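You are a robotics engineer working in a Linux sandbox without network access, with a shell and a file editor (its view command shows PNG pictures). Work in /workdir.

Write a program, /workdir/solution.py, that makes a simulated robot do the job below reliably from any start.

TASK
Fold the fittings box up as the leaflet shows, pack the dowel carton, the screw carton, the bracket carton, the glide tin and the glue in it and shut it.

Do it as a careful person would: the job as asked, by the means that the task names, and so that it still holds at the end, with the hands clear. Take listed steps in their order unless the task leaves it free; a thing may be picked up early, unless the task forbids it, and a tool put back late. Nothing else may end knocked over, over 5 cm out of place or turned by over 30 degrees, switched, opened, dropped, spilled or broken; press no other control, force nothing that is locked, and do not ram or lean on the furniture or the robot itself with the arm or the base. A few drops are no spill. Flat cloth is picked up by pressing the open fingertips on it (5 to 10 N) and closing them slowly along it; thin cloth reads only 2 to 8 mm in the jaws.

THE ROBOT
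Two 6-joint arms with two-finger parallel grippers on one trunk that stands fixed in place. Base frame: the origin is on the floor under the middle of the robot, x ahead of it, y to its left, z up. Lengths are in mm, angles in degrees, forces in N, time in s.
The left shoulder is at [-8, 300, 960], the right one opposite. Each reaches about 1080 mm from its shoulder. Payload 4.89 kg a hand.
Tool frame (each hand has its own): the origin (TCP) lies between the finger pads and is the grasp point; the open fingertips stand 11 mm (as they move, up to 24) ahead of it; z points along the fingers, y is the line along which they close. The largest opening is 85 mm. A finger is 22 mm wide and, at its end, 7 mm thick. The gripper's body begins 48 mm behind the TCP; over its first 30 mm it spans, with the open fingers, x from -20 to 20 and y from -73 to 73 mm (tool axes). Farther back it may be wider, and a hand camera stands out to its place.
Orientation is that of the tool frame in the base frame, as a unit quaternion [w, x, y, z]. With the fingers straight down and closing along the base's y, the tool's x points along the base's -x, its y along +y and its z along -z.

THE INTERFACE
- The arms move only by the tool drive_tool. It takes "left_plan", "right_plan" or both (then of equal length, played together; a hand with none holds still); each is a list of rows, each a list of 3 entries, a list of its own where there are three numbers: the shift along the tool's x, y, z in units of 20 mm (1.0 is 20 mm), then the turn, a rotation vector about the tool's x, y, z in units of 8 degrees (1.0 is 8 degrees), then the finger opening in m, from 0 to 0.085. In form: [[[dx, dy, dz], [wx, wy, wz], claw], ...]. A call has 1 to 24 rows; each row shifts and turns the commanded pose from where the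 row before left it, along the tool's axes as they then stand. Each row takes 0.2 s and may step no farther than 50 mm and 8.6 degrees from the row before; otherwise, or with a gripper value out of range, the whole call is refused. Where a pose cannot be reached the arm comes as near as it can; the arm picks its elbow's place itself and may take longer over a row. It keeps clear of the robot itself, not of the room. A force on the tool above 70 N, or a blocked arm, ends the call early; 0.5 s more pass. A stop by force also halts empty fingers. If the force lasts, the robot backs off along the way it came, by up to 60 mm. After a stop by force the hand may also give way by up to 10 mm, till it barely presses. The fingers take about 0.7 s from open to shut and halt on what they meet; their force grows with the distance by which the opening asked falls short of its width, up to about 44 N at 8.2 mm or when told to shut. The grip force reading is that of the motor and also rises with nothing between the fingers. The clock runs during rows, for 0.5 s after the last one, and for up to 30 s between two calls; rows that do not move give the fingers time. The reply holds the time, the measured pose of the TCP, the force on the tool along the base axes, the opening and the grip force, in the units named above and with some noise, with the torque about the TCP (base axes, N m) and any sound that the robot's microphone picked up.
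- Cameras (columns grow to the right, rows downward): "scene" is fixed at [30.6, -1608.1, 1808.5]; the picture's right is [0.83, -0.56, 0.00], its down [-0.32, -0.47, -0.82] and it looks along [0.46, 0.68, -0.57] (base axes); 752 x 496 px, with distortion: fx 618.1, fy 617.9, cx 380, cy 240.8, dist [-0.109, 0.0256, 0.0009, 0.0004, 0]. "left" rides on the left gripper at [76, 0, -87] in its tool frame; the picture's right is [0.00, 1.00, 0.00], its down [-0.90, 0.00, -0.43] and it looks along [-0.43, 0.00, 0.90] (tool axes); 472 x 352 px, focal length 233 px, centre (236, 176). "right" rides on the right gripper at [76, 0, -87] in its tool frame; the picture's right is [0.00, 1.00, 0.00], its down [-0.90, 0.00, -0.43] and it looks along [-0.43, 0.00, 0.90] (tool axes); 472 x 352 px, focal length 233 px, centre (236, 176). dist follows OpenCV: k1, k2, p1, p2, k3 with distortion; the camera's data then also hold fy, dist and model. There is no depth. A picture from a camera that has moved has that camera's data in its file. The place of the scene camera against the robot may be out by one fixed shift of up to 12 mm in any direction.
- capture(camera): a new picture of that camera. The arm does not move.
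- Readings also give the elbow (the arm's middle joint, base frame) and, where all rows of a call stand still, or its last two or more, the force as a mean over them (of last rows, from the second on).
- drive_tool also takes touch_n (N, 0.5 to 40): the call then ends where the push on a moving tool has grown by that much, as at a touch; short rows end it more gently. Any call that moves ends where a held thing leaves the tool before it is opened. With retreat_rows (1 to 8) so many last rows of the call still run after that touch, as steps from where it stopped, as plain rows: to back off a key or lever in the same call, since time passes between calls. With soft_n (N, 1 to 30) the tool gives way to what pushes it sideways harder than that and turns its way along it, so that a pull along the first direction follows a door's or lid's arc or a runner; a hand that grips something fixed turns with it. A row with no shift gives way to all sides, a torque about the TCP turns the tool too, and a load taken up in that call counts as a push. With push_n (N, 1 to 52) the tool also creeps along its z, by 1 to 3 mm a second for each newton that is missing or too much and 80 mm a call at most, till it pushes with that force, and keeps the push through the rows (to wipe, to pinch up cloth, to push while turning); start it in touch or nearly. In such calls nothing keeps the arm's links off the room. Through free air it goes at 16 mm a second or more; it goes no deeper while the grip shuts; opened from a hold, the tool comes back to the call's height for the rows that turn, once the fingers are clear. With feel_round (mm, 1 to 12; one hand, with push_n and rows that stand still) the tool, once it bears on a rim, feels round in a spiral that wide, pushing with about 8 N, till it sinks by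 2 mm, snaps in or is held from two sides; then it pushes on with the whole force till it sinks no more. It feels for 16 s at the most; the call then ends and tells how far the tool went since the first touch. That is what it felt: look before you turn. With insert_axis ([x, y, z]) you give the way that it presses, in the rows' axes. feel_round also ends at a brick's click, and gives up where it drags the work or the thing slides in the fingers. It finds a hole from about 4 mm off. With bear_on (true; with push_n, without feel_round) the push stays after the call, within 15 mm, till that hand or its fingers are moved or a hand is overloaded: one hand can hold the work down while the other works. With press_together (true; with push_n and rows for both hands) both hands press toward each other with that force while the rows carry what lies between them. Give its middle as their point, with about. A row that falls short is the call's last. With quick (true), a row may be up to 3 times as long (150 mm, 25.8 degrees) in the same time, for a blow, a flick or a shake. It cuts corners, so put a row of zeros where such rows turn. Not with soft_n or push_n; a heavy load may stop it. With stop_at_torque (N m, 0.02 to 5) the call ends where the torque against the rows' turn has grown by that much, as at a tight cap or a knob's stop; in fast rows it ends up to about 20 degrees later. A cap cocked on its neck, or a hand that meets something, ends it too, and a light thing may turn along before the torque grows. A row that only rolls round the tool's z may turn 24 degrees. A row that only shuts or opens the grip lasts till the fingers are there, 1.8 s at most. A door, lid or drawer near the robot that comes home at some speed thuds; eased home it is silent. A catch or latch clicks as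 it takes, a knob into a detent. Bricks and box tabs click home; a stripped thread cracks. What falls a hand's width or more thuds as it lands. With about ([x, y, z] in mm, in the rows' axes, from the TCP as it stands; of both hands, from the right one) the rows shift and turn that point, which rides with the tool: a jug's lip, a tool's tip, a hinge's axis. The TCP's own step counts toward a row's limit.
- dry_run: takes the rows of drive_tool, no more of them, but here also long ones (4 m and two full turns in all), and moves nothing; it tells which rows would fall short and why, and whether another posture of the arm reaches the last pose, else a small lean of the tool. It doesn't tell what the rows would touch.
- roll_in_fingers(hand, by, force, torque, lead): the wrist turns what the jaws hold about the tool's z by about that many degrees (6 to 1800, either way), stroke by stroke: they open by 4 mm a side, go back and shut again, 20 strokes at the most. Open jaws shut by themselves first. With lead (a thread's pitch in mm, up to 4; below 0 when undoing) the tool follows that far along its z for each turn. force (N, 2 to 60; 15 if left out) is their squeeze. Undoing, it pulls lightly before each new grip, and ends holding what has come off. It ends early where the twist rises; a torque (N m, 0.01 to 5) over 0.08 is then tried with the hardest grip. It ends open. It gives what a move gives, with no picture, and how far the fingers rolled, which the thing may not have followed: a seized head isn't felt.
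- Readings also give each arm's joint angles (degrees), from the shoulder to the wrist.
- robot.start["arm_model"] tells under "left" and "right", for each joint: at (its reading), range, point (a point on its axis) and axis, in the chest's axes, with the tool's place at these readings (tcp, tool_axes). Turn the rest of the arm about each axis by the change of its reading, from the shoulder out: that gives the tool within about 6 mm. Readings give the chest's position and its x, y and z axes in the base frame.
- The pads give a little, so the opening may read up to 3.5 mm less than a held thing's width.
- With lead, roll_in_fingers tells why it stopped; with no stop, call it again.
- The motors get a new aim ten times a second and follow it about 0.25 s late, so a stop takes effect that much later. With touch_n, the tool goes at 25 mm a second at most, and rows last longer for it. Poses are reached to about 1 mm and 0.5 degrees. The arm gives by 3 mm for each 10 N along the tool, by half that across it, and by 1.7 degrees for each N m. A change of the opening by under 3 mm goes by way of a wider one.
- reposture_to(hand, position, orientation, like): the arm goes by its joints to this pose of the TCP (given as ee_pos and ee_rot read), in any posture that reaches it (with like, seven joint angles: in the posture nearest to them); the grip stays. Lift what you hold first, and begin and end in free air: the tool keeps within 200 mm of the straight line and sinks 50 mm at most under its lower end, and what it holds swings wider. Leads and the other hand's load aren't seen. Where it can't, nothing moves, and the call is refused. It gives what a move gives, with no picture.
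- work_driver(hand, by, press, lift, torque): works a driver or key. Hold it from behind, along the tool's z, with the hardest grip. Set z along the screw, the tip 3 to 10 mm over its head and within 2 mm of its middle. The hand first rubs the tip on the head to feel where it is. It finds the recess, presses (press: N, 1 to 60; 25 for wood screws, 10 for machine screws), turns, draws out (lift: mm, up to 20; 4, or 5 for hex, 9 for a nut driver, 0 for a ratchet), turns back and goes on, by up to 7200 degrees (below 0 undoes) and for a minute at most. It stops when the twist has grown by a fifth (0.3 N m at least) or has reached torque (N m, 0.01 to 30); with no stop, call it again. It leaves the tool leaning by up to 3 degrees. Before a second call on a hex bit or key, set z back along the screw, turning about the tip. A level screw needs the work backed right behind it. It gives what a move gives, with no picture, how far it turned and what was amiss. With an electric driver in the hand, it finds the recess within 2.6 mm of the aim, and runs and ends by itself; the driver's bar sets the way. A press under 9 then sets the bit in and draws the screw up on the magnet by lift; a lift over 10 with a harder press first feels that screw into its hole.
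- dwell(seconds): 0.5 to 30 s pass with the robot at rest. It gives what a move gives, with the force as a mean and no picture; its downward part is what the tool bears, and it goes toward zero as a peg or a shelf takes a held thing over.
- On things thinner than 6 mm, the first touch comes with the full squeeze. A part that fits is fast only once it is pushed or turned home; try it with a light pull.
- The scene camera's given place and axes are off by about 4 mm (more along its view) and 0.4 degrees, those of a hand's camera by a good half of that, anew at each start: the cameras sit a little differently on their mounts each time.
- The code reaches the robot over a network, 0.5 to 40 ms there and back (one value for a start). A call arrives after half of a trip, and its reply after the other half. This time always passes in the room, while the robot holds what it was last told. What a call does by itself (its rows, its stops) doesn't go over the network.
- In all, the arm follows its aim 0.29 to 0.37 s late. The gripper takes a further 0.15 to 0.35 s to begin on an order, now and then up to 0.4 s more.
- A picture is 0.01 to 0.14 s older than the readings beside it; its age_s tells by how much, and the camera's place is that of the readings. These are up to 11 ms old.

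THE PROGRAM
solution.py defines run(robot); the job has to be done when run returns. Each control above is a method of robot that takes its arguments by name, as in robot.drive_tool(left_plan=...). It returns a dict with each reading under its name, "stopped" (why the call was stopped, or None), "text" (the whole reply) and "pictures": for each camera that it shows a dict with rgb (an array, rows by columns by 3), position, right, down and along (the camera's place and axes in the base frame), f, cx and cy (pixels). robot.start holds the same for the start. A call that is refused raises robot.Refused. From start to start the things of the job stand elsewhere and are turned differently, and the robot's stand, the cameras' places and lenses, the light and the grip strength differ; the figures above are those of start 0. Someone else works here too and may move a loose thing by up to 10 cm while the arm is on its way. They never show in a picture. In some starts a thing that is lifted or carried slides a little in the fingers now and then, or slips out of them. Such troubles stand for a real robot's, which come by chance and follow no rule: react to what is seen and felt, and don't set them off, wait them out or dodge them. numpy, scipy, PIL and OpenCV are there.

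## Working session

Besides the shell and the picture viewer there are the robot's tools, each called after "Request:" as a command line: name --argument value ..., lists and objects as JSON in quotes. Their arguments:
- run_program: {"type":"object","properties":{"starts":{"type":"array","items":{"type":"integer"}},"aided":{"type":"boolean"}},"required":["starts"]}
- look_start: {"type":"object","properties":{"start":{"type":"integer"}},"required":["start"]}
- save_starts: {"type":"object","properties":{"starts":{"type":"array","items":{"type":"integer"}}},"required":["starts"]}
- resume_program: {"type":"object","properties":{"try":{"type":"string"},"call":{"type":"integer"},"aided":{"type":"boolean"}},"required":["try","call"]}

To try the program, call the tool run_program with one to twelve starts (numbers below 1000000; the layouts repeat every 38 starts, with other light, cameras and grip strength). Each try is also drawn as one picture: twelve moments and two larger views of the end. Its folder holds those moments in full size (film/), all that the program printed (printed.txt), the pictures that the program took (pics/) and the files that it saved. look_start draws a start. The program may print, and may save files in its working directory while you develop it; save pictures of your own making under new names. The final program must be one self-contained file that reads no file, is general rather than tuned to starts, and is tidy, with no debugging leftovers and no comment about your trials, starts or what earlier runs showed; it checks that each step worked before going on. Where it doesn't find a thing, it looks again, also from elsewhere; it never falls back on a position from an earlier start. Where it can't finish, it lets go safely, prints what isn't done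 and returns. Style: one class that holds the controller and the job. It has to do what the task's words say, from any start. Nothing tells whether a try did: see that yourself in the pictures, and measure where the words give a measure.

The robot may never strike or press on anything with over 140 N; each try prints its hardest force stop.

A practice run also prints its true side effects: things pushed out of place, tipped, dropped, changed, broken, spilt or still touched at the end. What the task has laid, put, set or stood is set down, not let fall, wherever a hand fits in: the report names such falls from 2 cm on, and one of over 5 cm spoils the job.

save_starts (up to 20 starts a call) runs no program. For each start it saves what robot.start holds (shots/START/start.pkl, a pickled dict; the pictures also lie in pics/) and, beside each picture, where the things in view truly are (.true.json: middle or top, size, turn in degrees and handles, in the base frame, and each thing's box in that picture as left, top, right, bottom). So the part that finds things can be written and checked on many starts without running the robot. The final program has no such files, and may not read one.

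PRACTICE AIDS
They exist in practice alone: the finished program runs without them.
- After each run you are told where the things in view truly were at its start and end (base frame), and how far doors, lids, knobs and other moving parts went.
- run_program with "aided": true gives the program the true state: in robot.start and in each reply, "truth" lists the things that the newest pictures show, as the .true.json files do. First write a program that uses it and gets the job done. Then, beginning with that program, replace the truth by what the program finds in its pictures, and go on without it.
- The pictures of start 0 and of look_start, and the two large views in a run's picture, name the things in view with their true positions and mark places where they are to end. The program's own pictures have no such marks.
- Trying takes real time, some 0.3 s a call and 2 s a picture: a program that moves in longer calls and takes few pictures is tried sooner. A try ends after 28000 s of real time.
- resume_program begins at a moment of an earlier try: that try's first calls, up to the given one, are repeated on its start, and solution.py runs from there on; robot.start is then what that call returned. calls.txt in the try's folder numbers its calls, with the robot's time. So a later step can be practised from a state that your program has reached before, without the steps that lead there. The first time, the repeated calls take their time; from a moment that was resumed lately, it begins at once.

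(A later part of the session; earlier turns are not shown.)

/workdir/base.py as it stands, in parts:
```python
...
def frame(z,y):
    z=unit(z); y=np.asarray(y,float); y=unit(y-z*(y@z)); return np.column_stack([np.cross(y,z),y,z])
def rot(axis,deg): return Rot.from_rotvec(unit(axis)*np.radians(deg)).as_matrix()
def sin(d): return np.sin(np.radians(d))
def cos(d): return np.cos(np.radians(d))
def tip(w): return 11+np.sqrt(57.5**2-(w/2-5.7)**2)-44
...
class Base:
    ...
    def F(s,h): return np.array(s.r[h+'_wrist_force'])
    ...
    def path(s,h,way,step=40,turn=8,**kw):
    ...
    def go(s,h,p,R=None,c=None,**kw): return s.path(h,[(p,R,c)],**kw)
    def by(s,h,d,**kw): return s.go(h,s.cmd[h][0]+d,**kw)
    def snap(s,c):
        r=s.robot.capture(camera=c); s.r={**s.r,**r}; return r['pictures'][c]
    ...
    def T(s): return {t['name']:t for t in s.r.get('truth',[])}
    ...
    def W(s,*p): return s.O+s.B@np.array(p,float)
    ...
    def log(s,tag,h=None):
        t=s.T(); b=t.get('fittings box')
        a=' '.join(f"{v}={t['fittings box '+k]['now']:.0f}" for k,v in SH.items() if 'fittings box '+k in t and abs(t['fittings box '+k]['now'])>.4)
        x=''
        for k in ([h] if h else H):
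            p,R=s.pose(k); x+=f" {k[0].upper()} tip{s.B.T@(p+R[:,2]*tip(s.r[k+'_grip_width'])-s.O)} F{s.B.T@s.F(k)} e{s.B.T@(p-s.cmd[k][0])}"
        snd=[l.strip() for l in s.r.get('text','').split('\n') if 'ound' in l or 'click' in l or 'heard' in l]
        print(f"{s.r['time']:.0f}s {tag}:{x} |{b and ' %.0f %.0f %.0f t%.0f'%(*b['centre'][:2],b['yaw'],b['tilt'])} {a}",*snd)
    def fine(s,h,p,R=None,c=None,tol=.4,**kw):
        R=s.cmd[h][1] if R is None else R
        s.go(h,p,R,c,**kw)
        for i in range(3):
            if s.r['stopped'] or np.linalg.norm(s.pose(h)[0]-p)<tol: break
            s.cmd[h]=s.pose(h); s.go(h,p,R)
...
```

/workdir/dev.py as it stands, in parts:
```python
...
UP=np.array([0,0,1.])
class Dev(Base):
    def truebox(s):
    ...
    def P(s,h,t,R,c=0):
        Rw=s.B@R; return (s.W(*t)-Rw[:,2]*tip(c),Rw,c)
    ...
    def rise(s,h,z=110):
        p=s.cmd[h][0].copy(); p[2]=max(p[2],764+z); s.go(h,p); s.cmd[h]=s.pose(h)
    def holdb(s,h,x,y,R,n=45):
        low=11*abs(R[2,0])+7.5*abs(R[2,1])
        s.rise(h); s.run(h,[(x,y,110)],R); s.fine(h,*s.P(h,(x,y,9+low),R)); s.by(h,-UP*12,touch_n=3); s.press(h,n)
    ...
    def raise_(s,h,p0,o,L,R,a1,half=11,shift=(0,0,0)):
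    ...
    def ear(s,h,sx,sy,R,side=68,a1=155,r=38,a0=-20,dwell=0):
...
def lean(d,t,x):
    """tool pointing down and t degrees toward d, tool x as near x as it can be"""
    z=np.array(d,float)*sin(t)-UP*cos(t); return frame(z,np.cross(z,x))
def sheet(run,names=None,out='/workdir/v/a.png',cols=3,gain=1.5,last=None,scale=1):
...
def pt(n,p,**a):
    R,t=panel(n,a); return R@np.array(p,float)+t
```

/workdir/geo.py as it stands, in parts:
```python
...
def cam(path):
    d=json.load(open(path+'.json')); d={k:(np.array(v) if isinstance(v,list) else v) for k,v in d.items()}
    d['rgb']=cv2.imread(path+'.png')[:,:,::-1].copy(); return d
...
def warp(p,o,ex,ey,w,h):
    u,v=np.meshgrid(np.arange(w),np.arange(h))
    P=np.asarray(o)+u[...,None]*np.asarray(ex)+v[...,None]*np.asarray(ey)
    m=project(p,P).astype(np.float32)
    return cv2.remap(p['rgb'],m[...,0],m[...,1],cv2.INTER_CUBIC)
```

Request:
resume_program --try "030_start10" --call 351 --aided true

```text
start 10: the program ran to its end; ended at 668 s after 58 calls; force stops 0; side effects: none; picture: runs/031_start10/film.png
truly, at the start (base frame, mm): fittings box middle [769.0, -367.0, 741.0], turned 175.0 degrees; dowel carton middle [642.0, -113.0, 753.0], turned 96.0 degrees; fittings box inside top [769.0, -368.0, 743.0], turned 175.0 degrees; screw carton middle [662.0, -17.0, 752.0], turned 71.0 degrees; bracket carton middle [939.0, -176.0, 754.0], turned 30.0 degrees; glide tin middle [781.0, -107.0, 751.0], turned 172.0 degrees; glue middle [837.0, -16.0, 750.0], turned -42.0 degrees; fittings box right side middle [642.0, -356.0, 741.0], turned to 0.0 degrees (shut 90.0, open 0.0); fittings box right back ear middle [632.0, -471.0, 741.0], turned to 0.0 degrees (shut 90.0,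 open 0.0); fittings box right front ear middle [653.0, -238.0, 741.0], turned to -0.0 degrees (shut 90.0, open 0.0); fittings box right lid wing middle [632.0, -587.0, 741.0], turned to 0.0 degrees (shut 90.0, open 0.0); fittings box back wall middle [758.0, -483.0, 741.0], turned to -0.0 degrees (shut 90.0, open 0.0); fittings box front wall middle [779.0, -250.0, 741.0], turned to -0.0 degrees (shut 90.0, open 0.0); fittings box wall top middle [781.0, -222.0, 741.0], turned to -0.0 degrees (shut 90.0, open 0.0); fittings box inner wall middle [784.0, -194.0, 741.0], turned to -0.0 degrees (shut 90.0, open 0.0); fittings box lid middle [749.0, -594.0, 741.0], turned to 0.0 degrees (shut 90.0, open 0.0)
truly, at the end (base frame, mm): fittings box middle [763.0, -70.0, 741.0], turned -179.0 degrees; dowel carton middle [766.0, -107.0, 756.0], turned 92.0 degrees; fittings box inside top [763.0, -72.0, 743.0], turned -179.0 degrees; screw carton middle [825.0, -110.0, 755.0], turned -88.0 degrees; bracket carton middle [700.0, -120.0, 757.0], turned -89.0 degrees; glide tin middle [714.0, -42.0, 754.0], turned 48.0 degrees; glue middle [797.0, -43.0, 753.0], turned 1.0 degrees; fittings box lid middle [767.0, -275.0, 818.0], turned to -1.2 degrees (shut 90.0, open 0.0); fittings box left lid wing middle [865.0, -265.0, 836.0], turned to 87.8 degrees (shut 90.0, open 0.0); fittings box back wall middle [765.0, -182.0, 756.0], turned to 34.6 degrees (shut 90.0, open 0.0); fittings box right lid wing middle [670.0, -269.0, 836.0], turned to 89.4 degrees (shut 90.0, open 0.0); fittings box left back ear middle [839.0, -154.0, 767.0], turned to 94.5 degrees (shut 90.0, open 0.0); fittings box right back ear middle [691.0, -158.0, 767.0], turned to 93.2 degrees (shut 90.0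, open 0.0); fittings box lid flap middle [769.0, -335.0, 881.0], turned to 94.4 degrees (shut 90.0, open 0.0); fittings box left side middle [865.0, -68.0, 767.0], turned to 88.8 degrees (shut 90.0, open 0.0); fittings box right side middle [661.0, -72.0, 767.0], turned to 88.8 degrees (shut 90.0, open 0.0)
truly, parts that move: fittings box right side turns from 90 (shut) to 0 (open) degrees: 0 at the start, 0 to 88.8 on the way, 88.8 at the end; fittings box right back ear turns from 90 (shut) to 0 (open) degrees: 0 at the start, 0 to 93.4 on the way, 93.2 at the end; fittings box right front ear turns from 90 (shut) to 0 (open) degrees: -0 at the start, -0 to -0 on the way, -0 at the end; fittings box right lid wing turns from 90 (shut) to 0 (open) degrees: 0 at the start, 0 to 90.2 on the way, 89.4 at the end; fittings box back wall turns from 90 (shut) to 0 (open) degrees: -0 at the start, -0 to 35.2 on the way, 34.6 at the end; fittings box front wall turns from 90 (shut) to 0 (open) degrees: -0 at the start, -0 to 89.5 on the way, 89.5 at the end; fittings box wall top turns from 90 (shut) to 0 (open) degrees: -0 at the start, -0 to 81.4 on the way, 81.4 at the end; fittings box inner wall turns from 90 (shut) to 0 (open) degrees: -0 at the start, -0 to 97.7 on the way, 97.7 at the end
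box [764.6 -65.3 740. ] 181.51 9
SHORT ["left joints allow a turn about the tool's z of: [100.0, -240.0]"]
dowel carton 43.2
576s set: R tip[-0.9 42.2 10.8] F[-0.3 -0.3  0.7] e[0. 0. 0.] | 764 -70 -179 t0 Rs=89 Ls=89 Rbe=93 Lbe=94 fw=90 wt=81 iw=98 bw=35 lid=-1
screw carton 39.9
598s set: R tip[-62.1  45.8  10.8] F[0.9 0.3 1. ] e[0. 0. 0.] | 764 -70 -179 t0 Rs=89 Ls=89 Rbe=93 Lbe=94 fw=90 wt=81 iw=98 bw=35 Lw=88
bracket carton 43.1
619s set: R tip[61.7 49.8 14.6] F[0.1 0.5 1.4] e[0. 0. 0.] | 767 -70 -179 t0 Rs=89 Ls=89 Rbe=93 Lbe=94 fw=90 wt=81 iw=98 bw=35 Rw=89
glue 34.3
640s set: R tip[-30.9 -20.6  12.4] F[-0.1  0.4  0.9] e[0. 0. 0.] | 763 -70 -179 t0 Rs=89 Ls=89 Rbe=93 Lbe=94 fw=90 wt=81 iw=98 bw=35 lid=-1
glide tin 42.4
662s set: R tip[ 49.7 -22.7   9.3] F[-1.  -0.3  0.5] e[0. 0. 0.] | 763 -70 -179 t0 Rs=89 Ls=89 Rbe=93 Lbe=94 fw=90 wt=81 iw=98 bw=35 Rw=89
668s packed: L tip[   0.9 -200.8  198.3] F[-0.  -0.2 -0.3] e[ 1.  -0.8 -1.7] R tip[  1.4  82.4 167.4] F[ 1.   1.2 -0.3] e[ 1.4  2.1 -2.4] | 763 -70 -179 t0 Rs=89 Ls=89 Rbe=93 Lbe=94 bw=35 lid=-1 flap=94 Rw=89 Lw=88
```

```bash
cd /workdir; tail -1 runs/031_start10/calls.txt; python3 -c "
from dev import *
sheet('031',last=2,cols=2,scale=1.4,gain=1.2)"
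cat > solution.py <<'EOF'
import sys,os
sys.path.insert(0,'/workdir')
from dev import *
def run(robot):
    b=Dev(robot); W=b.W; D=b.D; b.claw={'left':0,'right':85}
    b.snap('right'); b.snap('left'); b.snap('scene'); b.truebox(); h='left'
    L=lean([0,1,0],40,[0,0,1])
    b.run(h,[(0,-170,150),(0,-120,25),(0,-101,25)],L); b.log('stop',h)
    h='right'
    R=lean([0,-1,0],55,[0,0,1])
    b.path(h,[b.P(h,(0,380,240),lean([0,-1,0],20,[0,-1,0]),0),b.P(h,(0,380,100),R,0),b.P(h,(0,270,70),R,0)]); b.snap(h); b.log('under',h)
    for a in (45,60,75,85):
        b.run(h,[pt('lid',(0,265,-12),bw=k) for k in (a-8,a)],R); b.snap('left'); b.snap('scene'); b.log(f'bw {a}',h)
    for a in (15,30,45,55,60,65,70,75,80,85,90):
        b.run(h,[pt('lid',(0,265,-10),bw=85+a/18,lid=k) for k in (a-4,a,a,a)],lean([0,-1,0],55-a*.25,[0,0,1])); b.snap('scene'); b.snap('left'); b.log(f'lid {a}')
        if np.linalg.norm(b.F(h))>15: break
    b.r=robot.dwell(seconds=3); b.snap('left'); b.log('dwelt')
EOF
```

```text
409 668.4 s capture
```

View /workdir/v/a.png

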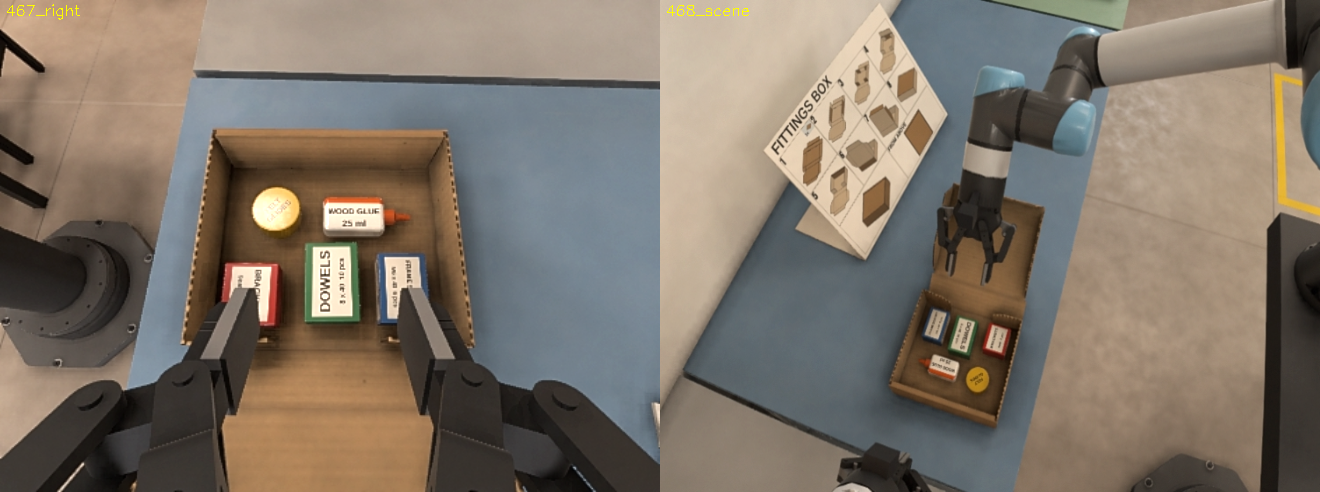

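Request:
resume_program --try "031_start10" --call 409 --aided true

```text
start 10: the program ran to its end; ended at 672 s after 51 calls; force stops 0; side effects: kit box front is still touched; kit box lid is still touched; kit screws was dropped, not set down; screw carton was let fall 6 cm into its place; picture: runs/032_start10/film.png
truly, at the start (base frame, mm): fittings box middle [769.0, -367.0, 741.0], turned 175.0 degrees; dowel carton middle [642.0, -113.0, 753.0], turned 96.0 degrees; fittings box inside top [769.0, -368.0, 743.0], turned 175.0 degrees; screw carton middle [662.0, -17.0, 752.0], turned 71.0 degrees; bracket carton middle [939.0, -176.0, 754.0], turned 30.0 degrees; glide tin middle [781.0, -107.0, 751.0], turned 172.0 degrees; glue middle [837.0, -16.0, 750.0], turned -42.0 degrees; fittings box right side middle [642.0, -356.0, 741.0], turned to 0.0 degrees (shut 90.0, open 0.0); fittings box right back ear middle [632.0, -471.0, 741.0], turned to 0.0 degrees (shut 90.0, open 0.0); fittings box right front ear middle [653.0, -238.0, 741.0], turned to -0.0 degrees (shut 90.0, open 0.0); fittings box right lid wing middle [632.0, -587.0, 741.0], turned to 0.0 degrees (shut 90.0, open 0.0); fittings box back wall middle [758.0, -483.0, 741.0], turned to -0.0 degrees (shut 90.0, open 0.0); fittings box front wall middle [779.0, -250.0, 741.0], turned to -0.0 degrees (shut 90.0, open 0.0); fittings box wall top middle [781.0, -222.0, 741.0], turned to -0.0 degrees (shut 90.0, open 0.0); fittings box inner wall middle [784.0, -194.0, 741.0], turned to -0.0 degrees (shut 90.0, open 0.0); fittings box lid middle [749.0, -594.0, 741.0], turned to 0.0 degrees (shut 90.0, open 0.0)
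truly, at the end (base frame, mm): fittings box middle [765.0, -70.0, 741.0], turned -178.0 degrees; screw carton middle [766.0, -807.0, 760.0], turned -39.0 degrees; bracket carton middle [829.0, -899.0, 754.0], turned -32.0 degrees; glide tin middle [663.0, -773.0, 751.0], turned 136.0 degrees; glue middle [752.0, -852.0, 750.0], turned -32.0 degrees; fittings box front wall middle [762.0, 22.0, 767.0], turned to 89.4 degrees (shut 90.0, open 0.0); fittings box wall top middle [763.0, 19.0, 792.0], turned to 84.0 degrees (shut 90.0, open 0.0); fittings box inner wall middle [763.0, 15.0, 768.0], turned to 95.2 degrees (shut 90.0, open 0.0); fittings box lid middle [765.0, -77.0, 812.0], turned to 75.5 degrees (shut 90.0, open 0.0); fittings box lid flap middle [763.0, 10.0, 813.0], turned to 94.8 degrees (shut 90.0, open 0.0); fittings box left lid wing middle [863.0, -66.0, 794.0], turned to 87.8 degrees (shut 90.0, open 0.0); fittings box right lid wing middle [668.0, -71.0, 794.0], turned to 89.4 degrees (shut 90.0, open 0.0); fittings box left side middle [867.0, -67.0, 767.0], turned to 88.8 degrees (shut 90.0, open 0.0); fittings box right side middle [663.0, -73.0, 767.0], turned to 88.8 degrees (shut 90.0, open 0.0)
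truly, parts that move: fittings box right side turns from 90 (shut) to 0 (open) degrees: 0 at the start, 0 to 88.8 on the way, 88.8 at the end; fittings box right back ear turns from 90 (shut) to 0 (open) degrees: 0 at the start, 0 to 93.3 on the way, 93.2 at the end; fittings box right front ear turns from 90 (shut) to 0 (open) degrees: -0 at the start, -0 to -0 on the way, -0 at the end; fittings box right lid wing turns from 90 (shut) to 0 (open) degrees: 0 at the start, 0 to 89.5 on the way, 89.4 at the end; fittings box back wall turns from 90 (shut) to 0 (open) degrees: -0 at the start, -0 to 90.6 on the way, 90.6 at the end; fittings box front wall turns from 90 (shut) to 0 (open) degrees: -0 at the start, -0 to 89.5 on the way, 89.4 at the end; fittings box wall top turns from 90 (shut) to 0 (open) degrees: -0 at the start, -0 to 84 on the way, 84 at the end; fittings box inner wall turns from 90 (shut) to 0 (open) degrees: -0 at the start, -0 to 97.7 on the way, 95.2 at the end
=94 Rw=90 Lw=88
653s bw 85: R tip[ -2.1 119.7 174.8] F[ 0.2 -0.4  0.6] e[-2.  -0.4  1.6] | 764 -71 -179 t1 Rs=89 Ls=89 Lbe=94 fw=90 wt=81 iw=98 bw=79 lid=5 flap=94 Rw=90 Lw=88
655s lid 15: L tip[  -1.  -101.9   23.4] F[-0.2 -0.1 -0.4] e[-1.  -0.9 -1.6] R tip[ -2.7  82.3 176.4] F[-0.4  0.8 -0.7] e[-2.6 -0.8  1.5] | 765 -71 -178 t1 Rs=89 Ls=89 fw=90 wt=81 iw=98 bw=90 lid=6 flap=94 Rw=90 Lw=88
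657s lid 30: L tip[  -1.  -102.1   23.5] F[ 1.1 -1.7  0. ] e[-1.  -1.  -1.5] R tip[ -2.3  48.2 166.7] F[-0.6  1.5  0.4] e[-2.1 -1.  -0.3] | 764 -70 -179 t1 Rs=89 Ls=89 Rbe=93 fw=90 wt=81 iw=98 lid=21 flap=94 Rw=90 Lw=88
658s lid 45: L tip[  -1.  -101.9   23.5] F[ 0.6  0.3 -0.3] e[-1.  -0.9 -1.5] R tip[ -1.8  16.6 150.4] F[0.6 0.4 0.4] e[-1.7 -2.1  0.1] | 764 -71 -179 t1 Rs=89 Ls=89 fw=90 wt=81 iw=98 lid=37 flap=94 Rw=90 Lw=88
660s lid 55: L tip[  -1.  -102.1   23.5] F[-0.6 -1.   0.4] e[-1.  -1.  -1.5] R tip[ -2.3  -0.1 135.5] F[-0.8  0.6  0.7] e[-2.2 -1.5  0.6] | 764 -70 -178 t1 Rs=89 Ls=89 fw=90 wt=81 iw=98 lid=47 flap=94 Rw=90 Lw=88
661s lid 60: L tip[  -1.  -101.7   23.5] F[-0.  -1.4  0.5] e[-1.  -0.7 -1.5] R tip[ -2.2  -7.5 126.1] F[0.2 0.7 1.1] e[-2.1 -1.3 -0.1] | 764 -70 -178 t0 Rs=89 Ls=89 fw=90 wt=81 iw=98 lid=53 flap=94 Rw=90 Lw=88
663s lid 65: L tip[  -1.  -101.7   23.5] F[ 0.4 -0.6  0.5] e[-1.  -0.7 -1.5] R tip[ -3.  -13.2 116.8] F[1.2 0.4 0.3] e[-3.  -0.4  0. ] | 764 -70 -178 t0 Rs=89 Ls=89 fw=90 wt=81 iw=98 lid=59 flap=94 Rw=90
664s lid 70: L tip[  -1.  -101.8   23.5] F[ 0.4 -1.  -0.7] e[-1.  -0.8 -1.5] R tip[ -2.4 -18.8 106.9] F[ 0.3 -0.3  1.1] e[-2.2 -0.2  0.2] | 764 -70 -178 t0 Rs=89 Ls=89 fw=90 wt=81 iw=98 lid=64 flap=94 Rw=89
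666s lid 75: L tip[  -1.  -101.8   23.5] F[ 0.3 -0.9 -0.1] e[-1.  -0.8 -1.5] R tip[ -3.  -24.5  96.8] F[-0.3  0.4  0.8] e[-2.9 -1.   0.5] | 764 -70 -178 t0 Rs=89 Ls=89 fw=90 wt=81 iw=98 lid=70 flap=94 Rw=89
667s lid 80: L tip[  -0.9 -101.8   23.5] F[-0.2 -0.1  0.3] e[-0.9 -0.9 -1.5] R tip[ -2.7 -28.3  86.5] F[1.1 2.1 3.3] e[-2.6 -0.9  1. ] | 764 -70 -178 t0 Rs=89 Ls=89 fw=90 wt=81 iw=98 bw=91 lid=75 flap=94 Rw=89
668s lid 85: L tip[  -0.7 -102.2   24. ] F[-0.5 -1.3 -1.5] e[-0.7 -1.2 -1. ] R tip[ -3.4 -29.2  85.6] F[ 7.   6.2 21.9] e[-3.3  1.1 11.2] | 765 -70 -178 t0 Rs=89 Ls=89 fw=89 wt=83 iw=96 bw=91 lid=75 flap=94 Rw=89
672s dwelt: L tip[  -0.8 -102.2   24. ] F[-0.7 -2.   0.9] e[-0.8 -1.2 -1. ] R tip[ -3.6 -29.3  85.4] F[ 6.6  6.  22.3] e[-3.5  1.  11.1] | 765 -70 -178 t0 Rs=89 Ls=89 fw=89 wt=84 iw=95 bw=91 lid=76 flap=95 Rw=89
```

```bash
cd /workdir; tail -1 runs/032_start10/calls.txt; cat > solution.py <<'EOF'
import sys,os
sys.path.insert(0,'/workdir')
from dev import *
def run(robot):
    b=Dev(robot); W=b.W; D=b.D; b.claw={'left':0,'right':0}
    b.snap('right'); b.snap('left'); b.snap('scene'); b.truebox(); h='right'
    R=lean([0,-1,0],35,[0,0,1])
    def Q(a,d=0): return pt('lid',(0,265,-6-d),bw=90,lid=a)
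    b.run(h,[Q(73)],R); b.log('back')
    L=lean([0,1,0],60,[1,0,0])
    b.run('left',[(0,-130,70),(0,-100,63),(0,-80,63)],L); b.snap('left'); b.snap('scene'); b.log('tuck')
    for a in (76,79,82):
        b.run(h,[Q(a)]*2,R); b.snap('scene'); b.snap('left'); b.log(f'lid {a}')
    b.run('left',[(0,-110,66),(0,-130,66)],L);  b.log('out')
    for a in (84,86,88,90,91,92):
        b.run(h,[Q(a)]*2,R); b.snap('scene'); b.snap('left'); b.log(f'lid {a}')
        if np.linalg.norm(b.F(h))>15: break
    b.r=robot.dwell(seconds=8); b.snap('scene'); b.log('dwelt')
    b.run(h,[Q(90,10),Q(90,40),Q(90,140)],R,step=10); b.snap('scene'); b.snap('right'); b.log('off')
    b.r=robot.dwell(seconds=10); b.snap('scene'); b.snap('left'); b.snap('right'); b.log('dwelt')
EOF
```

```text
460 671.9 s capture
```

Request:
resume_program --try "032_start10" --call 460 --aided true

```text
start 10: the program ran to its end; ended at 709 s after 44 calls; force stops 0; side effects: kit screws was dropped, not set down; screw carton was let fall 6 cm into its place; picture: runs/033_start10/film.png
truly, at the start (base frame, mm): fittings box middle [769.0, -367.0, 741.0], turned 175.0 degrees; dowel carton middle [642.0, -113.0, 753.0], turned 96.0 degrees; fittings box inside top [769.0, -368.0, 743.0], turned 175.0 degrees; screw carton middle [662.0, -17.0, 752.0], turned 71.0 degrees; bracket carton middle [939.0, -176.0, 754.0], turned 30.0 degrees; glide tin middle [781.0, -107.0, 751.0], turned 172.0 degrees; glue middle [837.0, -16.0, 750.0], turned -42.0 degrees; fittings box right side middle [642.0, -356.0, 741.0], turned to 0.0 degrees (shut 90.0, open 0.0); fittings box right back ear middle [632.0, -471.0, 741.0], turned to 0.0 degrees (shut 90.0, open 0.0); fittings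 box right front ear middle [653.0, -238.0, 741.0], turned to -0.0 degrees (shut 90.0, open 0.0); fittings box right lid wing middle [632.0, -587.0, 741.0], turned to 0.0 degrees (shut 90.0, open 0.0); fittings box back wall middle [758.0, -483.0, 741.0], turned to -0.0 degrees (shut 90.0, open 0.0); fittings box front wall middle [779.0, -250.0, 741.0], turned to -0.0 degrees (shut 90.0, open 0.0); fittings box wall top middle [781.0, -222.0, 741.0], turned to -0.0 degrees (shut 90.0, open 0.0); fittings box inner wall middle [784.0, -194.0, 741.0], turned to -0.0 degrees (shut 90.0, open 0.0); fittings box lid middle [749.0, -594.0, 741.0], turned to 0.0 degrees (shut 90.0, open 0.0)
truly, at the end (base frame, mm): fittings box middle [764.0, -71.0, 741.0], turned -179.0 degrees; dowel carton middle [765.0, -108.0, 756.0], turned 92.0 degrees; fittings box inside top [764.0, -73.0, 743.0], turned -179.0 degrees; bracket carton middle [829.0, -899.0, 754.0], turned -32.0 degrees; fittings box wall top middle [762.0, 17.0, 792.0], turned to 84.1 degrees (shut 90.0, open 0.0); fittings box lid flap middle [765.0, -125.0, 939.0], turned to 94.3 degrees (shut 90.0, open 0.0); fittings box front wall middle [761.0, 21.0, 767.0], turned to 89.5 degrees (shut 90.0, open 0.0); fittings box inner wall middle [762.0, 14.0, 768.0], turned to 95.1 degrees (shut 90.0, open 0.0); fittings box lid middle [766.0, -169.0, 863.0], turned to 55.8 degrees (shut 90.0, open 0.0); fittings box left lid wing middle [864.0, -147.0, 861.0], turned to 87.9 degrees (shut 90.0, open 0.0); fittings box right lid wing middle [669.0, -152.0, 861.0], turned to 89.4 degrees (shut 90.0, open 0.0); fittings box right side middle [662.0, -74.0, 767.0], turned to 89.6 degrees (shut 90.0, open 0.0); fittings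 box left side middle [865.0, -68.0, 767.0], turned to 89.6 degrees (shut 90.0, open 0.0); fittings box left back ear middle [840.0, -158.0, 767.0], turned to 88.6 degrees (shut 90.0, open 0.0); fittings box right back ear middle [693.0, -162.0, 767.0], turned to 88.9 degrees (shut 90.0, open 0.0); fittings box back wall middle [767.0, -178.0, 761.0], turned to 51.0 degrees (shut 90.0, open 0.0)
truly, parts that move: fittings box right side turns from 90 (shut) to 0 (open) degrees: 0 at the start, 0 to 89.6 on the way, 89.6 at the end; fittings box right back ear turns from 90 (shut) to 0 (open) degrees: 0 at the start, 0 to 93.2 on the way, 88.9 at the end; fittings box right front ear turns from 90 (shut) to 0 (open) degrees: -0 at the start, -0 to -0 on the way, -0 at the end; fittings box right lid wing turns from 90 (shut) to 0 (open) degrees: 0 at the start, 0 to 89.5 on the way, 89.4 at the end; fittings box back wall turns from 90 (shut) to 0 (open) degrees: -0 at the start, -0 to 90.6 on the way, 51 at the end; fittings box front wall turns from 90 (shut) to 0 (open) degrees: -0 at the start, -0 to 89.5 on the way, 89.5 at the end; fittings box wall top turns from 90 (shut) to 0 (open) degrees: -0 at the start, -0 to 84.1 on the way, 84.1 at the end; fittings box inner wall turns from 90 (shut) to 0 (open) degrees: -0 at the start, -0 to 97.7 on the way, 95.1 at the end
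7.7  80.5] F[ 0.4 -0.4  1.4] e[ 0.2  0.5 -1.9] | 764 -71 -179 t0 Rs=89 Ls=89 fw=89 wt=84 iw=95 bw=89 lid=80 flap=100 Rw=89 Lw=88
679s lid 82: L tip[  0.9 -80.2  63. ] F[ 0.8 -2.8 -0.7] e[ 0.8 -0.2 -0. ] R tip[  0.1 -28.2  74.6] F[-0.   2.5  2. ] e[ 0.1  1.5 -1.5] | 764 -71 -179 t0 Rs=89 Ls=89 fw=89 wt=84 iw=95 bw=89 lid=83 flap=101 Rw=89 Lw=88
680s out: L tip[   1.5 -128.5   66.6] F[-1.   0.2  0.8] e[1.5 1.5 0.6] R tip[  0.8 -29.   73.8] F[-1.3  0.5  0.5] e[ 0.7  0.8 -2.3] | 764 -71 -179 t0 Rs=89 Ls=89 fw=89 wt=84 iw=95 bw=90 lid=83 flap=95 Rw=89 Lw=88
681s lid 84: L tip[   1.5 -128.2   66.7] F[-0.8 -0.9 -0.7] e[1.4 1.8 0.7] R tip[  0.9 -29.9  69.8] F[-1.   0.6  0.6] e[ 0.8  0.6 -2. ] | 764 -71 -179 t0 Rs=89 Ls=89 fw=89 wt=84 iw=95 bw=90 lid=84 flap=95 Rw=89 Lw=88
682s lid 86: L tip[   1.5 -128.3   66.7] F[-0.4  0.4 -0.6] e[1.4 1.7 0.7] R tip[  0.9 -30.   65. ] F[-0.1 -0.2  0.4] e[ 0.8  1.2 -2.5] | 764 -71 -179 t0 Rs=89 Ls=89 fw=89 wt=84 iw=95 bw=90 lid=86 flap=94 Rw=89 Lw=88
683s lid 88: L tip[   1.6 -128.3   66.7] F[-0.1 -0.2  1. ] e[1.5 1.7 0.7] R tip[  0.9 -30.4  61.5] F[ 0.7 -0.4  0.1] e[ 0.8  1.3 -1.7] | 764 -71 -179 t0 Rs=89 Ls=89 fw=89 wt=84 iw=95 bw=90 lid=88 flap=94 Rw=89 Lw=88
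684s lid 90: L tip[   1.6 -128.2   66.7] F[ 0.5  0.9 -0.1] e[1.5 1.8 0.7] R tip[  0.  -31.   57.1] F[1.1 1.8 2.4] e[-0.1  0.9 -1.8] | 764 -71 -179 t0 Rs=89 Ls=89 fw=90 wt=84 iw=95 bw=91 lid=90 flap=94 Rw=89 Lw=88
685s lid 91: L tip[   1.6 -128.3   66.7] F[-0.3  1.2  1. ] e[1.5 1.7 0.7] R tip[  0.2 -30.9  55.4] F[0.1 0.2 2.5] e[ 0.1  1.1 -1.4] | 764 -71 -179 t0 Rs=89 Ls=90 fw=90 wt=84 iw=95 bw=91 lid=91 flap=94 Rw=89 Lw=88
686s lid 92: L tip[   1.6 -128.3   66.8] F[-0.3 -0.5  0.2] e[1.5 1.7 0.8] R tip[  0.1 -30.8  54.4] F[ 0.9 -1.   5.5] e[-0.   1.4 -0.3] | 764 -71 -179 t0 Rs=90 Ls=90 fw=90 wt=84 iw=95 bw=91 lid=92 flap=94 Rw=89 Lw=88
695s dwelt: L tip[   1.6 -128.3   66.8] F[-0.7  0.4 -0.2] e[1.5 1.7 0.8] R tip[ -0.  -30.8  54.4] F[ 0.9 -0.4  5.4] e[-0.1  1.4 -0.3] | 764 -71 -179 t0 Rs=90 Ls=90 fw=90 wt=84 iw=95 bw=91 lid=92 flap=94 Rw=89 Lw=88
699s off: L tip[   1.5 -128.3   66.6] F[-0.1 -0.5 -0.3] e[1.4 1.7 0.6] R tip[  0.8 -29.4 195.2] F[ 0.5 -0.6 -1. ] e[ 0.7  2.6 -3.7] | 764 -71 -179 t0 Rs=90 Ls=90 fw=90 wt=84 iw=95 lid=56 flap=94 Rw=89 Lw=88
709s dwelt: L tip[   1.5 -128.3   66.7] F[-0.4  0.8 -0.6] e[1.4 1.7 0.7] R tip[  0.8 -29.6 195. ] F[ 0.2  0.4 -0.7] e[ 0.7  2.4 -3.9] | 764 -71 -179 t0 Rs=90 Ls=90 Rbe=89 Lbe=89 fw=90 wt=84 iw=95 bw=51 lid=56 flap=94 Rw=89 Lw=88
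```

```bash
cd /workdir; cat runs/033*/printed.txt | cut -c1-260
```

```text
box [765.2 -69.8 740. ] 181.78 6
SHORT ["right joints allow a turn about the tool's z of: [70.0, -270.0]"]
673s back: L tip[  -0.6 -101.2   24. ] F[ 0.9 -1.3  0.1] e[-0.1  0.3 -0.3] R tip[ -0.9 -27.5  86. ] F[-2.   0.1  4.1] e[0. 0. 0.] | 764 -70 -179 t0 Rs=89 Ls=89 fw=89 wt=84 iw=95 lid=76 flap=94 Rw=89 Lw=88
676s tuck: L tip[  1.1 -79.7  62.7] F[ 0.4 -1.1  0.5] e[ 0.9  0.3 -0.3] R tip[ -0.3 -27.   84.2] F[-0.2 -0.1  2.7] e[ 0.5  0.5 -1.8] | 764 -71 -179 t0 Rs=89 Ls=89 fw=89 wt=84 iw=95 bw=90 lid=78 flap=102 Rw=89 Lw=88
677s lid 76: L tip[  1.  -80.   63.4] F[ 0.5 -0.3  0.1] e[0.9 0.  0.4] R tip[  0.7 -25.6  86.4] F[-0.2 -0.4 -0.6] e[ 0.6  0.9 -2.2] | 764 -71 -179 t0 Rs=89 Ls=89 fw=89 wt=84 iw=95 bw=89 lid=77 flap=98 Rw=89 Lw=88
678s lid 79: L tip[  1.  -80.2  63.2] F[-0.  -1.1  0. ] e[ 0.9 -0.2  0.2] R tip[  0.3 -27.7  80.5] F[ 0.4 -0.4  1.4] e[ 0.2  0.5 -1.9] | 764 -71 -179 t0 Rs=89 Ls=89 fw=89 wt=84 iw=95 bw=89 lid=80 flap=100 Rw=89 Lw=88
679s lid 82: L tip[  0.9 -80.2  63. ] F[ 0.8 -2.8 -0.7] e[ 0.8 -0.2 -0. ] R tip[  0.1 -28.2  74.6] F[-0.   2.5  2. ] e[ 0.1  1.5 -1.5] | 764 -71 -179 t0 Rs=89 Ls=89 fw=89 wt=84 iw=95 bw=89 lid=83 flap=101 Rw=89 Lw=88
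680s out: L tip[   1.5 -128.5   66.6] F[-1.   0.2  0.8] e[1.5 1.5 0.6] R tip[  0.8 -29.   73.8] F[-1.3  0.5  0.5] e[ 0.7  0.8 -2.3] | 764 -71 -179 t0 Rs=89 Ls=89 fw=89 wt=84 iw=95 bw=90 lid=83 flap=95 Rw=89 Lw=88
681s lid 84: L tip[   1.5 -128.2   66.7] F[-0.8 -0.9 -0.7] e[1.4 1.8 0.7] R tip[  0.9 -29.9  69.8] F[-1.   0.6  0.6] e[ 0.8  0.6 -2. ] | 764 -71 -179 t0 Rs=89 Ls=89 fw=89 wt=84 iw=95 bw=90 lid=84 flap=95 Rw=89 Lw=88
682s lid 86: L tip[   1.5 -128.3   66.7] F[-0.4  0.4 -0.6] e[1.4 1.7 0.7] R tip[  0.9 -30.   65. ] F[-0.1 -0.2  0.4] e[ 0.8  1.2 -2.5] | 764 -71 -179 t0 Rs=89 Ls=89 fw=89 wt=84 iw=95 bw=90 lid=86 flap=94 Rw=89 Lw=88
683s lid 88: L tip[   1.6 -128.3   66.7] F[-0.1 -0.2  1. ] e[1.5 1.7 0.7] R tip[  0.9 -30.4  61.5] F[ 0.7 -0.4  0.1] e[ 0.8  1.3 -1.7] | 764 -71 -179 t0 Rs=89 Ls=89 fw=89 wt=84 iw=95 bw=90 lid=88 flap=94 Rw=89 Lw=88
684s lid 90: L tip[   1.6 -128.2   66.7] F[ 0.5  0.9 -0.1] e[1.5 1.8 0.7] R tip[  0.  -31.   57.1] F[1.1 1.8 2.4] e[-0.1  0.9 -1.8] | 764 -71 -179 t0 Rs=89 Ls=89 fw=90 wt=84 iw=95 bw=91 lid=90 flap=94 Rw=89 Lw=88
685s lid 91: L tip[   1.6 -128.3   66.7] F[-0.3  1.2  1. ] e[1.5 1.7 0.7] R tip[  0.2 -30.9  55.4] F[0.1 0.2 2.5] e[ 0.1  1.1 -1.4] | 764 -71 -179 t0 Rs=89 Ls=90 fw=90 wt=84 iw=95 bw=91 lid=91 flap=94 Rw=89 Lw=88
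686s lid 92: L tip[   1.6 -128.3   66.8] F[-0.3 -0.5  0.2] e[1.5 1.7 0.8] R tip[  0.1 -30.8  54.4] F[ 0.9 -1.   5.5] e[-0.   1.4 -0.3] | 764 -71 -179 t0 Rs=90 Ls=90 fw=90 wt=84 iw=95 bw=91 lid=92 flap=94 Rw=89 Lw=88
695s dwelt: L tip[   1.6 -128.3   66.8] F[-0.7  0.4 -0.2] e[1.5 1.7 0.8] R tip[ -0.  -30.8  54.4] F[ 0.9 -0.4  5.4] e[-0.1  1.4 -0.3] | 764 -71 -179 t0 Rs=90 Ls=90 fw=90 wt=84 iw=95 bw=91 lid=92 flap=94 Rw=89 Lw=88
699s off: L tip[   1.5 -128.3   66.6] F[-0.1 -0.5 -0.3] e[1.4 1.7 0.6] R tip[  0.8 -29.4 195.2] F[ 0.5 -0.6 -1. ] e[ 0.7  2.6 -3.7] | 764 -71 -179 t0 Rs=90 Ls=90 fw=90 wt=84 iw=95 lid=56 flap=94 Rw=89 Lw=88
709s dwelt: L tip[   1.5 -128.3   66.7] F[-0.4  0.8 -0.6] e[1.4 1.7 0.7] R tip[  0.8 -29.6 195. ] F[ 0.2  0.4 -0.7] e[ 0.7  2.4 -3.9] | 764 -71 -179 t0 Rs=90 Ls=90 Rbe=89 Lbe=89 fw=90 wt=84 iw=95 bw=51 lid=56 flap=94 Rw=89 Lw=88
```

```bash
cd /workdir; ls runs/026_start10/pics | grep png | tr '\n' ' '; python3 - <<'EOF'
from geo import *
from base import rot
import glob
O=np.array([764.1,-66.4,743]); B=rot([0,0,1],181.44)
fs=sorted(glob.glob('runs/026_start10/pics/*.png'))
out=[]
for f in fs:
    if 'scene' in f: continue
    p=cam(f[:-4]); print(f, np.round(B.T@(p['position']-O)))
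EOF
```

```text
254_left.png 255_right.png 256_left.png 257_scene.png 264_right.png 265_left.png 266_scene.png 278_right.png 279_left.png 295_right.png 297_right.png 298_left.png 316_right.png 318_right.png 319_left.png 337_right.png 338_scene.png runs/026_start10/pics/254_left.png [ 80.   2. 207.]
runs/026_start10/pics/255_right.png [  4. 238.  76.]
runs/026_start10/pics/256_left.png [ 80.   2. 207.]
runs/026_start10/pics/264_right.png [  2. 415. 239.]
runs/026_start10/pics/265_left.png [ 76. -89. 208.]
runs/026_start10/pics/278_right.png [ -1. 454. 150.]
runs/026_start10/pics/279_left.png [ 1. 87. 76.]
runs/026_start10/pics/295_right.png [ 21. 416. 206.]
runs/026_start10/pics/297_right.png [-84. 283. 145.]
runs/026_start10/pics/298_left.png [ 1. 87. 76.]
runs/026_start10/pics/316_right.png [-54. 290. 206.]
runs/026_start10/pics/318_right.png [235. 283. 148.]
runs/026_start10/pics/319_left.png [ 1. 87. 76.]
runs/026_start10/pics/337_right.png [206. 290. 207.]
```

```bash
cd /workdir; python3 - <<'EOF'
from geo import *
from base import rot
O=np.array([764.1,-66.4,743]); B=rot([0,0,1],181.44)
p=cam('runs/026_start10/pics/264_right.png')
S=3
a=warp(p,O+B@[-170,375,0],B@[1/S,0,0],B@[0,-1/S,0],340*S,280*S)[:,:,::-1].copy()
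a=np.clip(a*1.3,0,255).astype(np.uint8)
for X in range(-160,161,20):
    cv2.line(a,((X+170)*S,0),((X+170)*S,8),(0,255,255)); cv2.putText(a,str(X),((X+170)*S-10,20),0,.35,(0,255,255))
for Y in range(100,375,20):
    cv2.line(a,(0,(375-Y)*S),(8,(375-Y)*S),(0,255,255)); cv2.putText(a,str(Y),(10,(375-Y)*S+4),0,.35,(0,255,255))
cv2.imwrite('v/a.png',a)
EOF
```

```text
Traceback (most recent call last):
  File "<stdin>", line 4, in <module>
  File "/workdir/geo.py", line 10, in cam
    d=json.load(open(path+'.json')); d={k:(np.array(v) if isinstance(v,list) else v) for k,v in d.items()}
                ~~~~^^^^^^^^^^^^^^
FileNotFoundError: [Errno 2] No such file or directory: 'runs/026_start10/pics/264_right.png.json'
```

View /workdir/v/a.png

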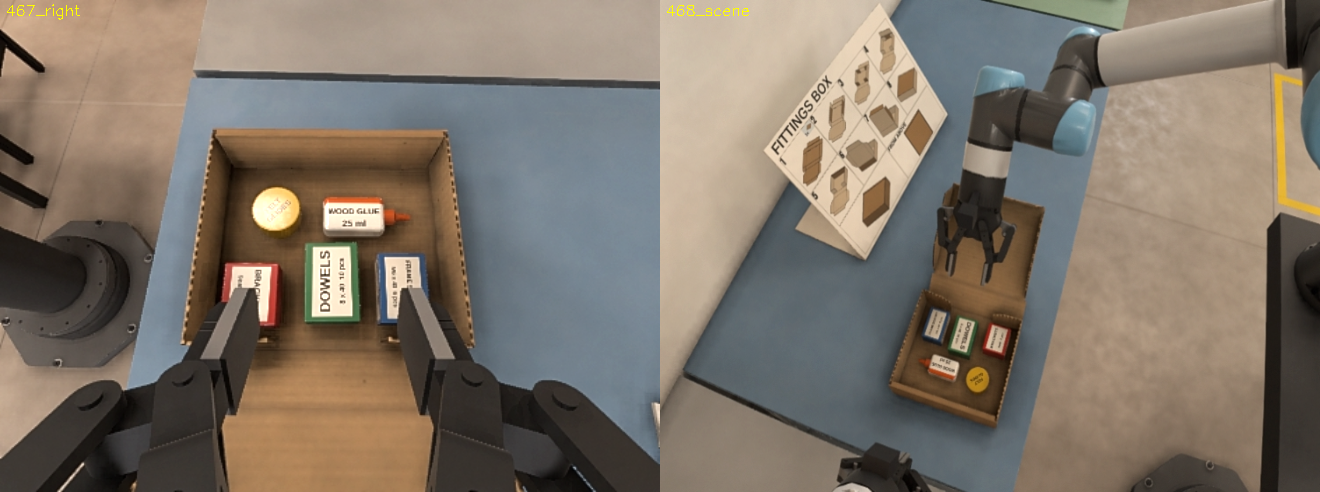

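```bash
cd /workdir; python3 - <<'EOF'
from geo import *
from base import rot
O=np.array([764.1,-66.4,743]); B=rot([0,0,1],181.44)
p=cam('runs/026_start10/pics/264_right')
S=3
a=warp(p,O+B@[-170,375,0],B@[1/S,0,0],B@[0,-1/S,0],340*S,280*S)[:,:,::-1].copy()
a=np.clip(a*1.3,0,255).astype(np.uint8)
for X in range(-160,161,20):
    cv2.line(a,((X+170)*S,0),((X+170)*S,8),(0,255,255)); cv2.putText(a,str(X),((X+170)*S-10,20),0,.35,(0,255,255))
for Y in range(100,375,20):
    cv2.line(a,(0,(375-Y)*S),(8,(375-Y)*S),(0,255,255)); cv2.putText(a,str(Y),(10,(375-Y)*S+4),0,.35,(0,255,255))
cv2.imwrite('v/a.png',a)
EOF
```

```text
(no output)
```

View /workdir/v/a.png

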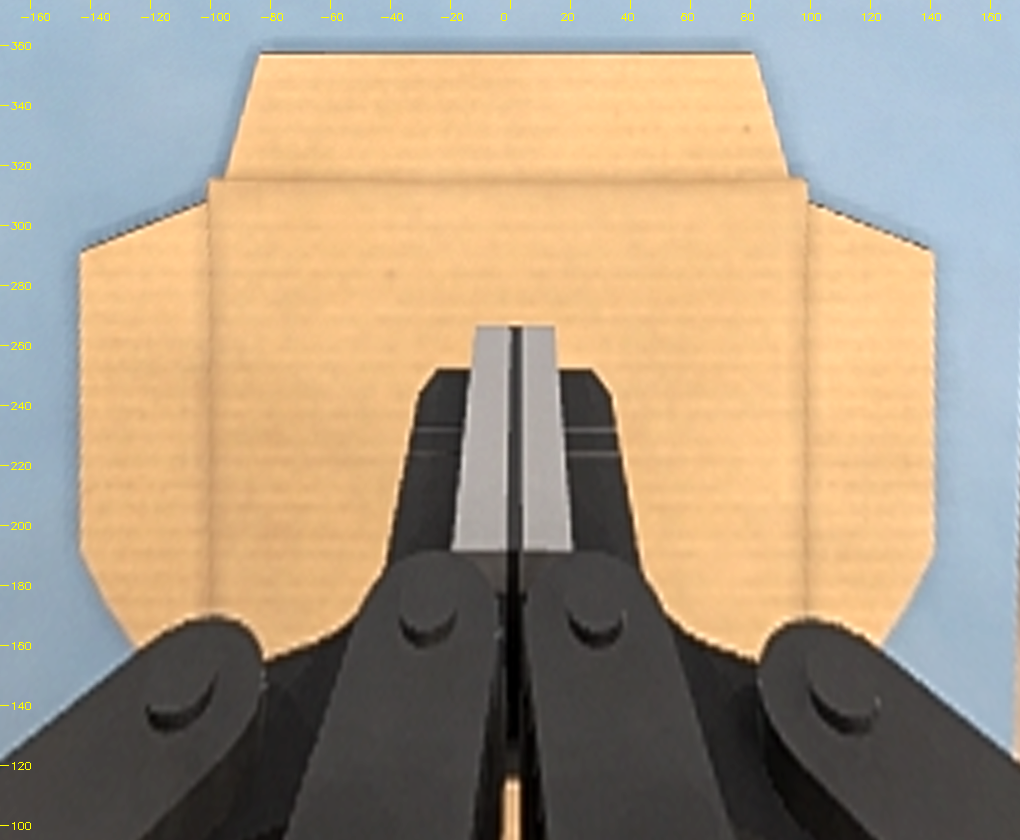

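```bash
cd /workdir; cat > solution.py <<'EOF'
import sys,os
sys.path.insert(0,'/workdir')
from dev import *
def run(robot):
    b=Dev(robot); W=b.W; D=b.D; b.claw={'left':30,'right':0}
    b.snap('right'); b.snap('left'); b.snap('scene'); b.truebox(); h='left'
    def G(l): return lean([0,1,0],l,[1,0,0])
    def U(y,z,l,w): return b.P(h,(0,y+w/2*cos(l),z+w/2*sin(l)),G(l),w)
    b.path(h,[U(-103,15,0,30)]+[b.P(h,(0,-88,15),G(0),0)]*4)
    V=lean([0,1,0],0,[0,1,0])
    b.rise('right',110); b.run('right',[(0,250,130)],V)
    b.by(h,[0,90,0],step=12); b.path(h,[(b.cmd[h][0],None,30)]*3); b.rise(h,100)
    b.snap('right'); b.snap('left'); b.snap('scene'); b.truebox(); b.log('dragged')
    b.run('right',[(0,380,130)],V)
    b.holdb('left',0,200,lean([0,1,0],22,[0,-1,0]),45); b.log('hold')
    h='right'
    b.run(h,[(0,380,40)],V); b.snap(h); b.snap('left'); b.truebox()
    pts=b.raise_(h,(-20,314.5,0),(0,1,0),42,V,160,shift=np.array([40,0,0]))
    b.r=robot.dwell(seconds=8); b.log('dwelt',h)
    b.run(h,pts[::-1][2:12:2]+[(20,340,100)],V,step=15); b.snap(h); b.log('off',h)
    V=lean([0,-1,0],10,[1,0,0])
    for sx in (-1,1):
        b.run(h,[(sx*160,265,100),(sx*160,265,40)],V); b.snap(h); b.snap('left'); b.truebox()
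        pts=b.raise_(h,(97.2*sx,240,0),(sx,0,0),42,V,115,shift=np.array([0,30,0]))
        b.run(h,pts[::-1][2:10:2]+[(sx*150,270,100)],V,step=15); b.snap(h); b.log('off',h)
    h='left'; b.holdb(h,-30,-30,lean([0,1,0],24,[0,-1,0]),30); b.log('hold',h)
    h='right'
    V=lean([0,-1,0],12,[1,0,0])
    b.run(h,[(60,150,100)],V); b.snap(h); b.snap('left'); b.truebox()
    for sx in (1,-1):
        b.ear(h,sx,1,V,side=89,a0=50,a1=160,dwell=2); b.snap(h); b.log('ear')
    def Q(a,w=0,l=0,up=0,dx=0): return b.P(h,pt('lid',(97.2+dx,235,14+up),bw=a,lid=l),lean([0,1,0],a+l-45,[0,-1,0]),w)
    b.path(h,[b.P(h,(60,200,130),lean([0,1,0],0,[0,-1,0]),50),Q(0,50,0,70,8),Q(0,50,0,0,8),Q(0,30)]+[Q(0)]*4); b.log('grip',h)
    b.path(h,[Q(a) for a in range(0,91,5)]); b.snap('scene'); b.log('up',h)
    b.r=robot.dwell(seconds=4); b.snap(h)
    b.path(h,[Q(a) for a in (80,70,60,50,42)]); b.snap('scene'); b.log('down',h)
    b.path(h,[Q(42,44,0,0,8)]*3+[Q(42,44,0,60,8)]); b.snap(h); b.snap('scene'); b.log('off')
    h='left'; b.rise(h,110); b.run(h,[(0,-200,200)],lean([0,1,0],28,[0,-1,0]))
    h='right'
    b.path(h,[b.P(h,(60,150,260),lean([0,1,0],0,[0,-1,0]),30)]); b.snap(h); b.snap('scene'); b.truebox()
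    for n,to,ax in [('dowel carton',(0,42),90),('screw carton',(-60,46),90),('bracket carton',(60,50),90),('glue',(-32,-22),0),('glide tin',(50,-22),90)]:
      for k in range(3):
        b.path(h,[(np.array([750,-750,1000]),frame(-UP,[0,1,0]),85)]); b.snap(h); b.snap('scene'); T=b.T()
        it=T[n]; print(it); w=it['size'][1]; y=it['yaw'] if cos(it['yaw'])>0 else it['yaw']+180
        if n=='glide tin': y=0
        R=frame(-UP,[-sin(y),cos(y),0]); g=np.r_[it['centre'][:2],750+tip(w)]
        b.path(h,[(g+UP*150,R,w+24),(g,),(g,None,0)],step=48); print(n,b.r['right_grip_width'])
        t=min([b.yaw+ax+k for k in (-360,-180,0,180)],key=lambda t:abs((t-y+180)%360-180)+abs((t+180)%360-180)*.5)
        R2=frame(-UP,[-sin(t),cos(t),0]); g2=W(*to,13+tip(w))
        b.carry=True; b.path(h,[(g+UP*40,),(np.r_[760,-450,g[2]+200],R2),(g2+UP*200,),(g2+UP*6,)],step=48); b.carry=False
        if b.r['stopped']:
            b.log('slip',h); b.go(h,np.r_[b.cmd[h][0][:2],1000]); continue
        b.fine(h,g2+UP*4); b.by(h,-UP*8,touch_n=3); b.log('set',h)
        b.path(h,[(b.cmd[h][0]+UP*.5,None,w+10)]*2+[(g2+UP*200,),(np.r_[760,-450,g[2]+200],)],step=48); break
    b.snap('scene'); b.log('packed')
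EOF
```

```text
(no output)
```

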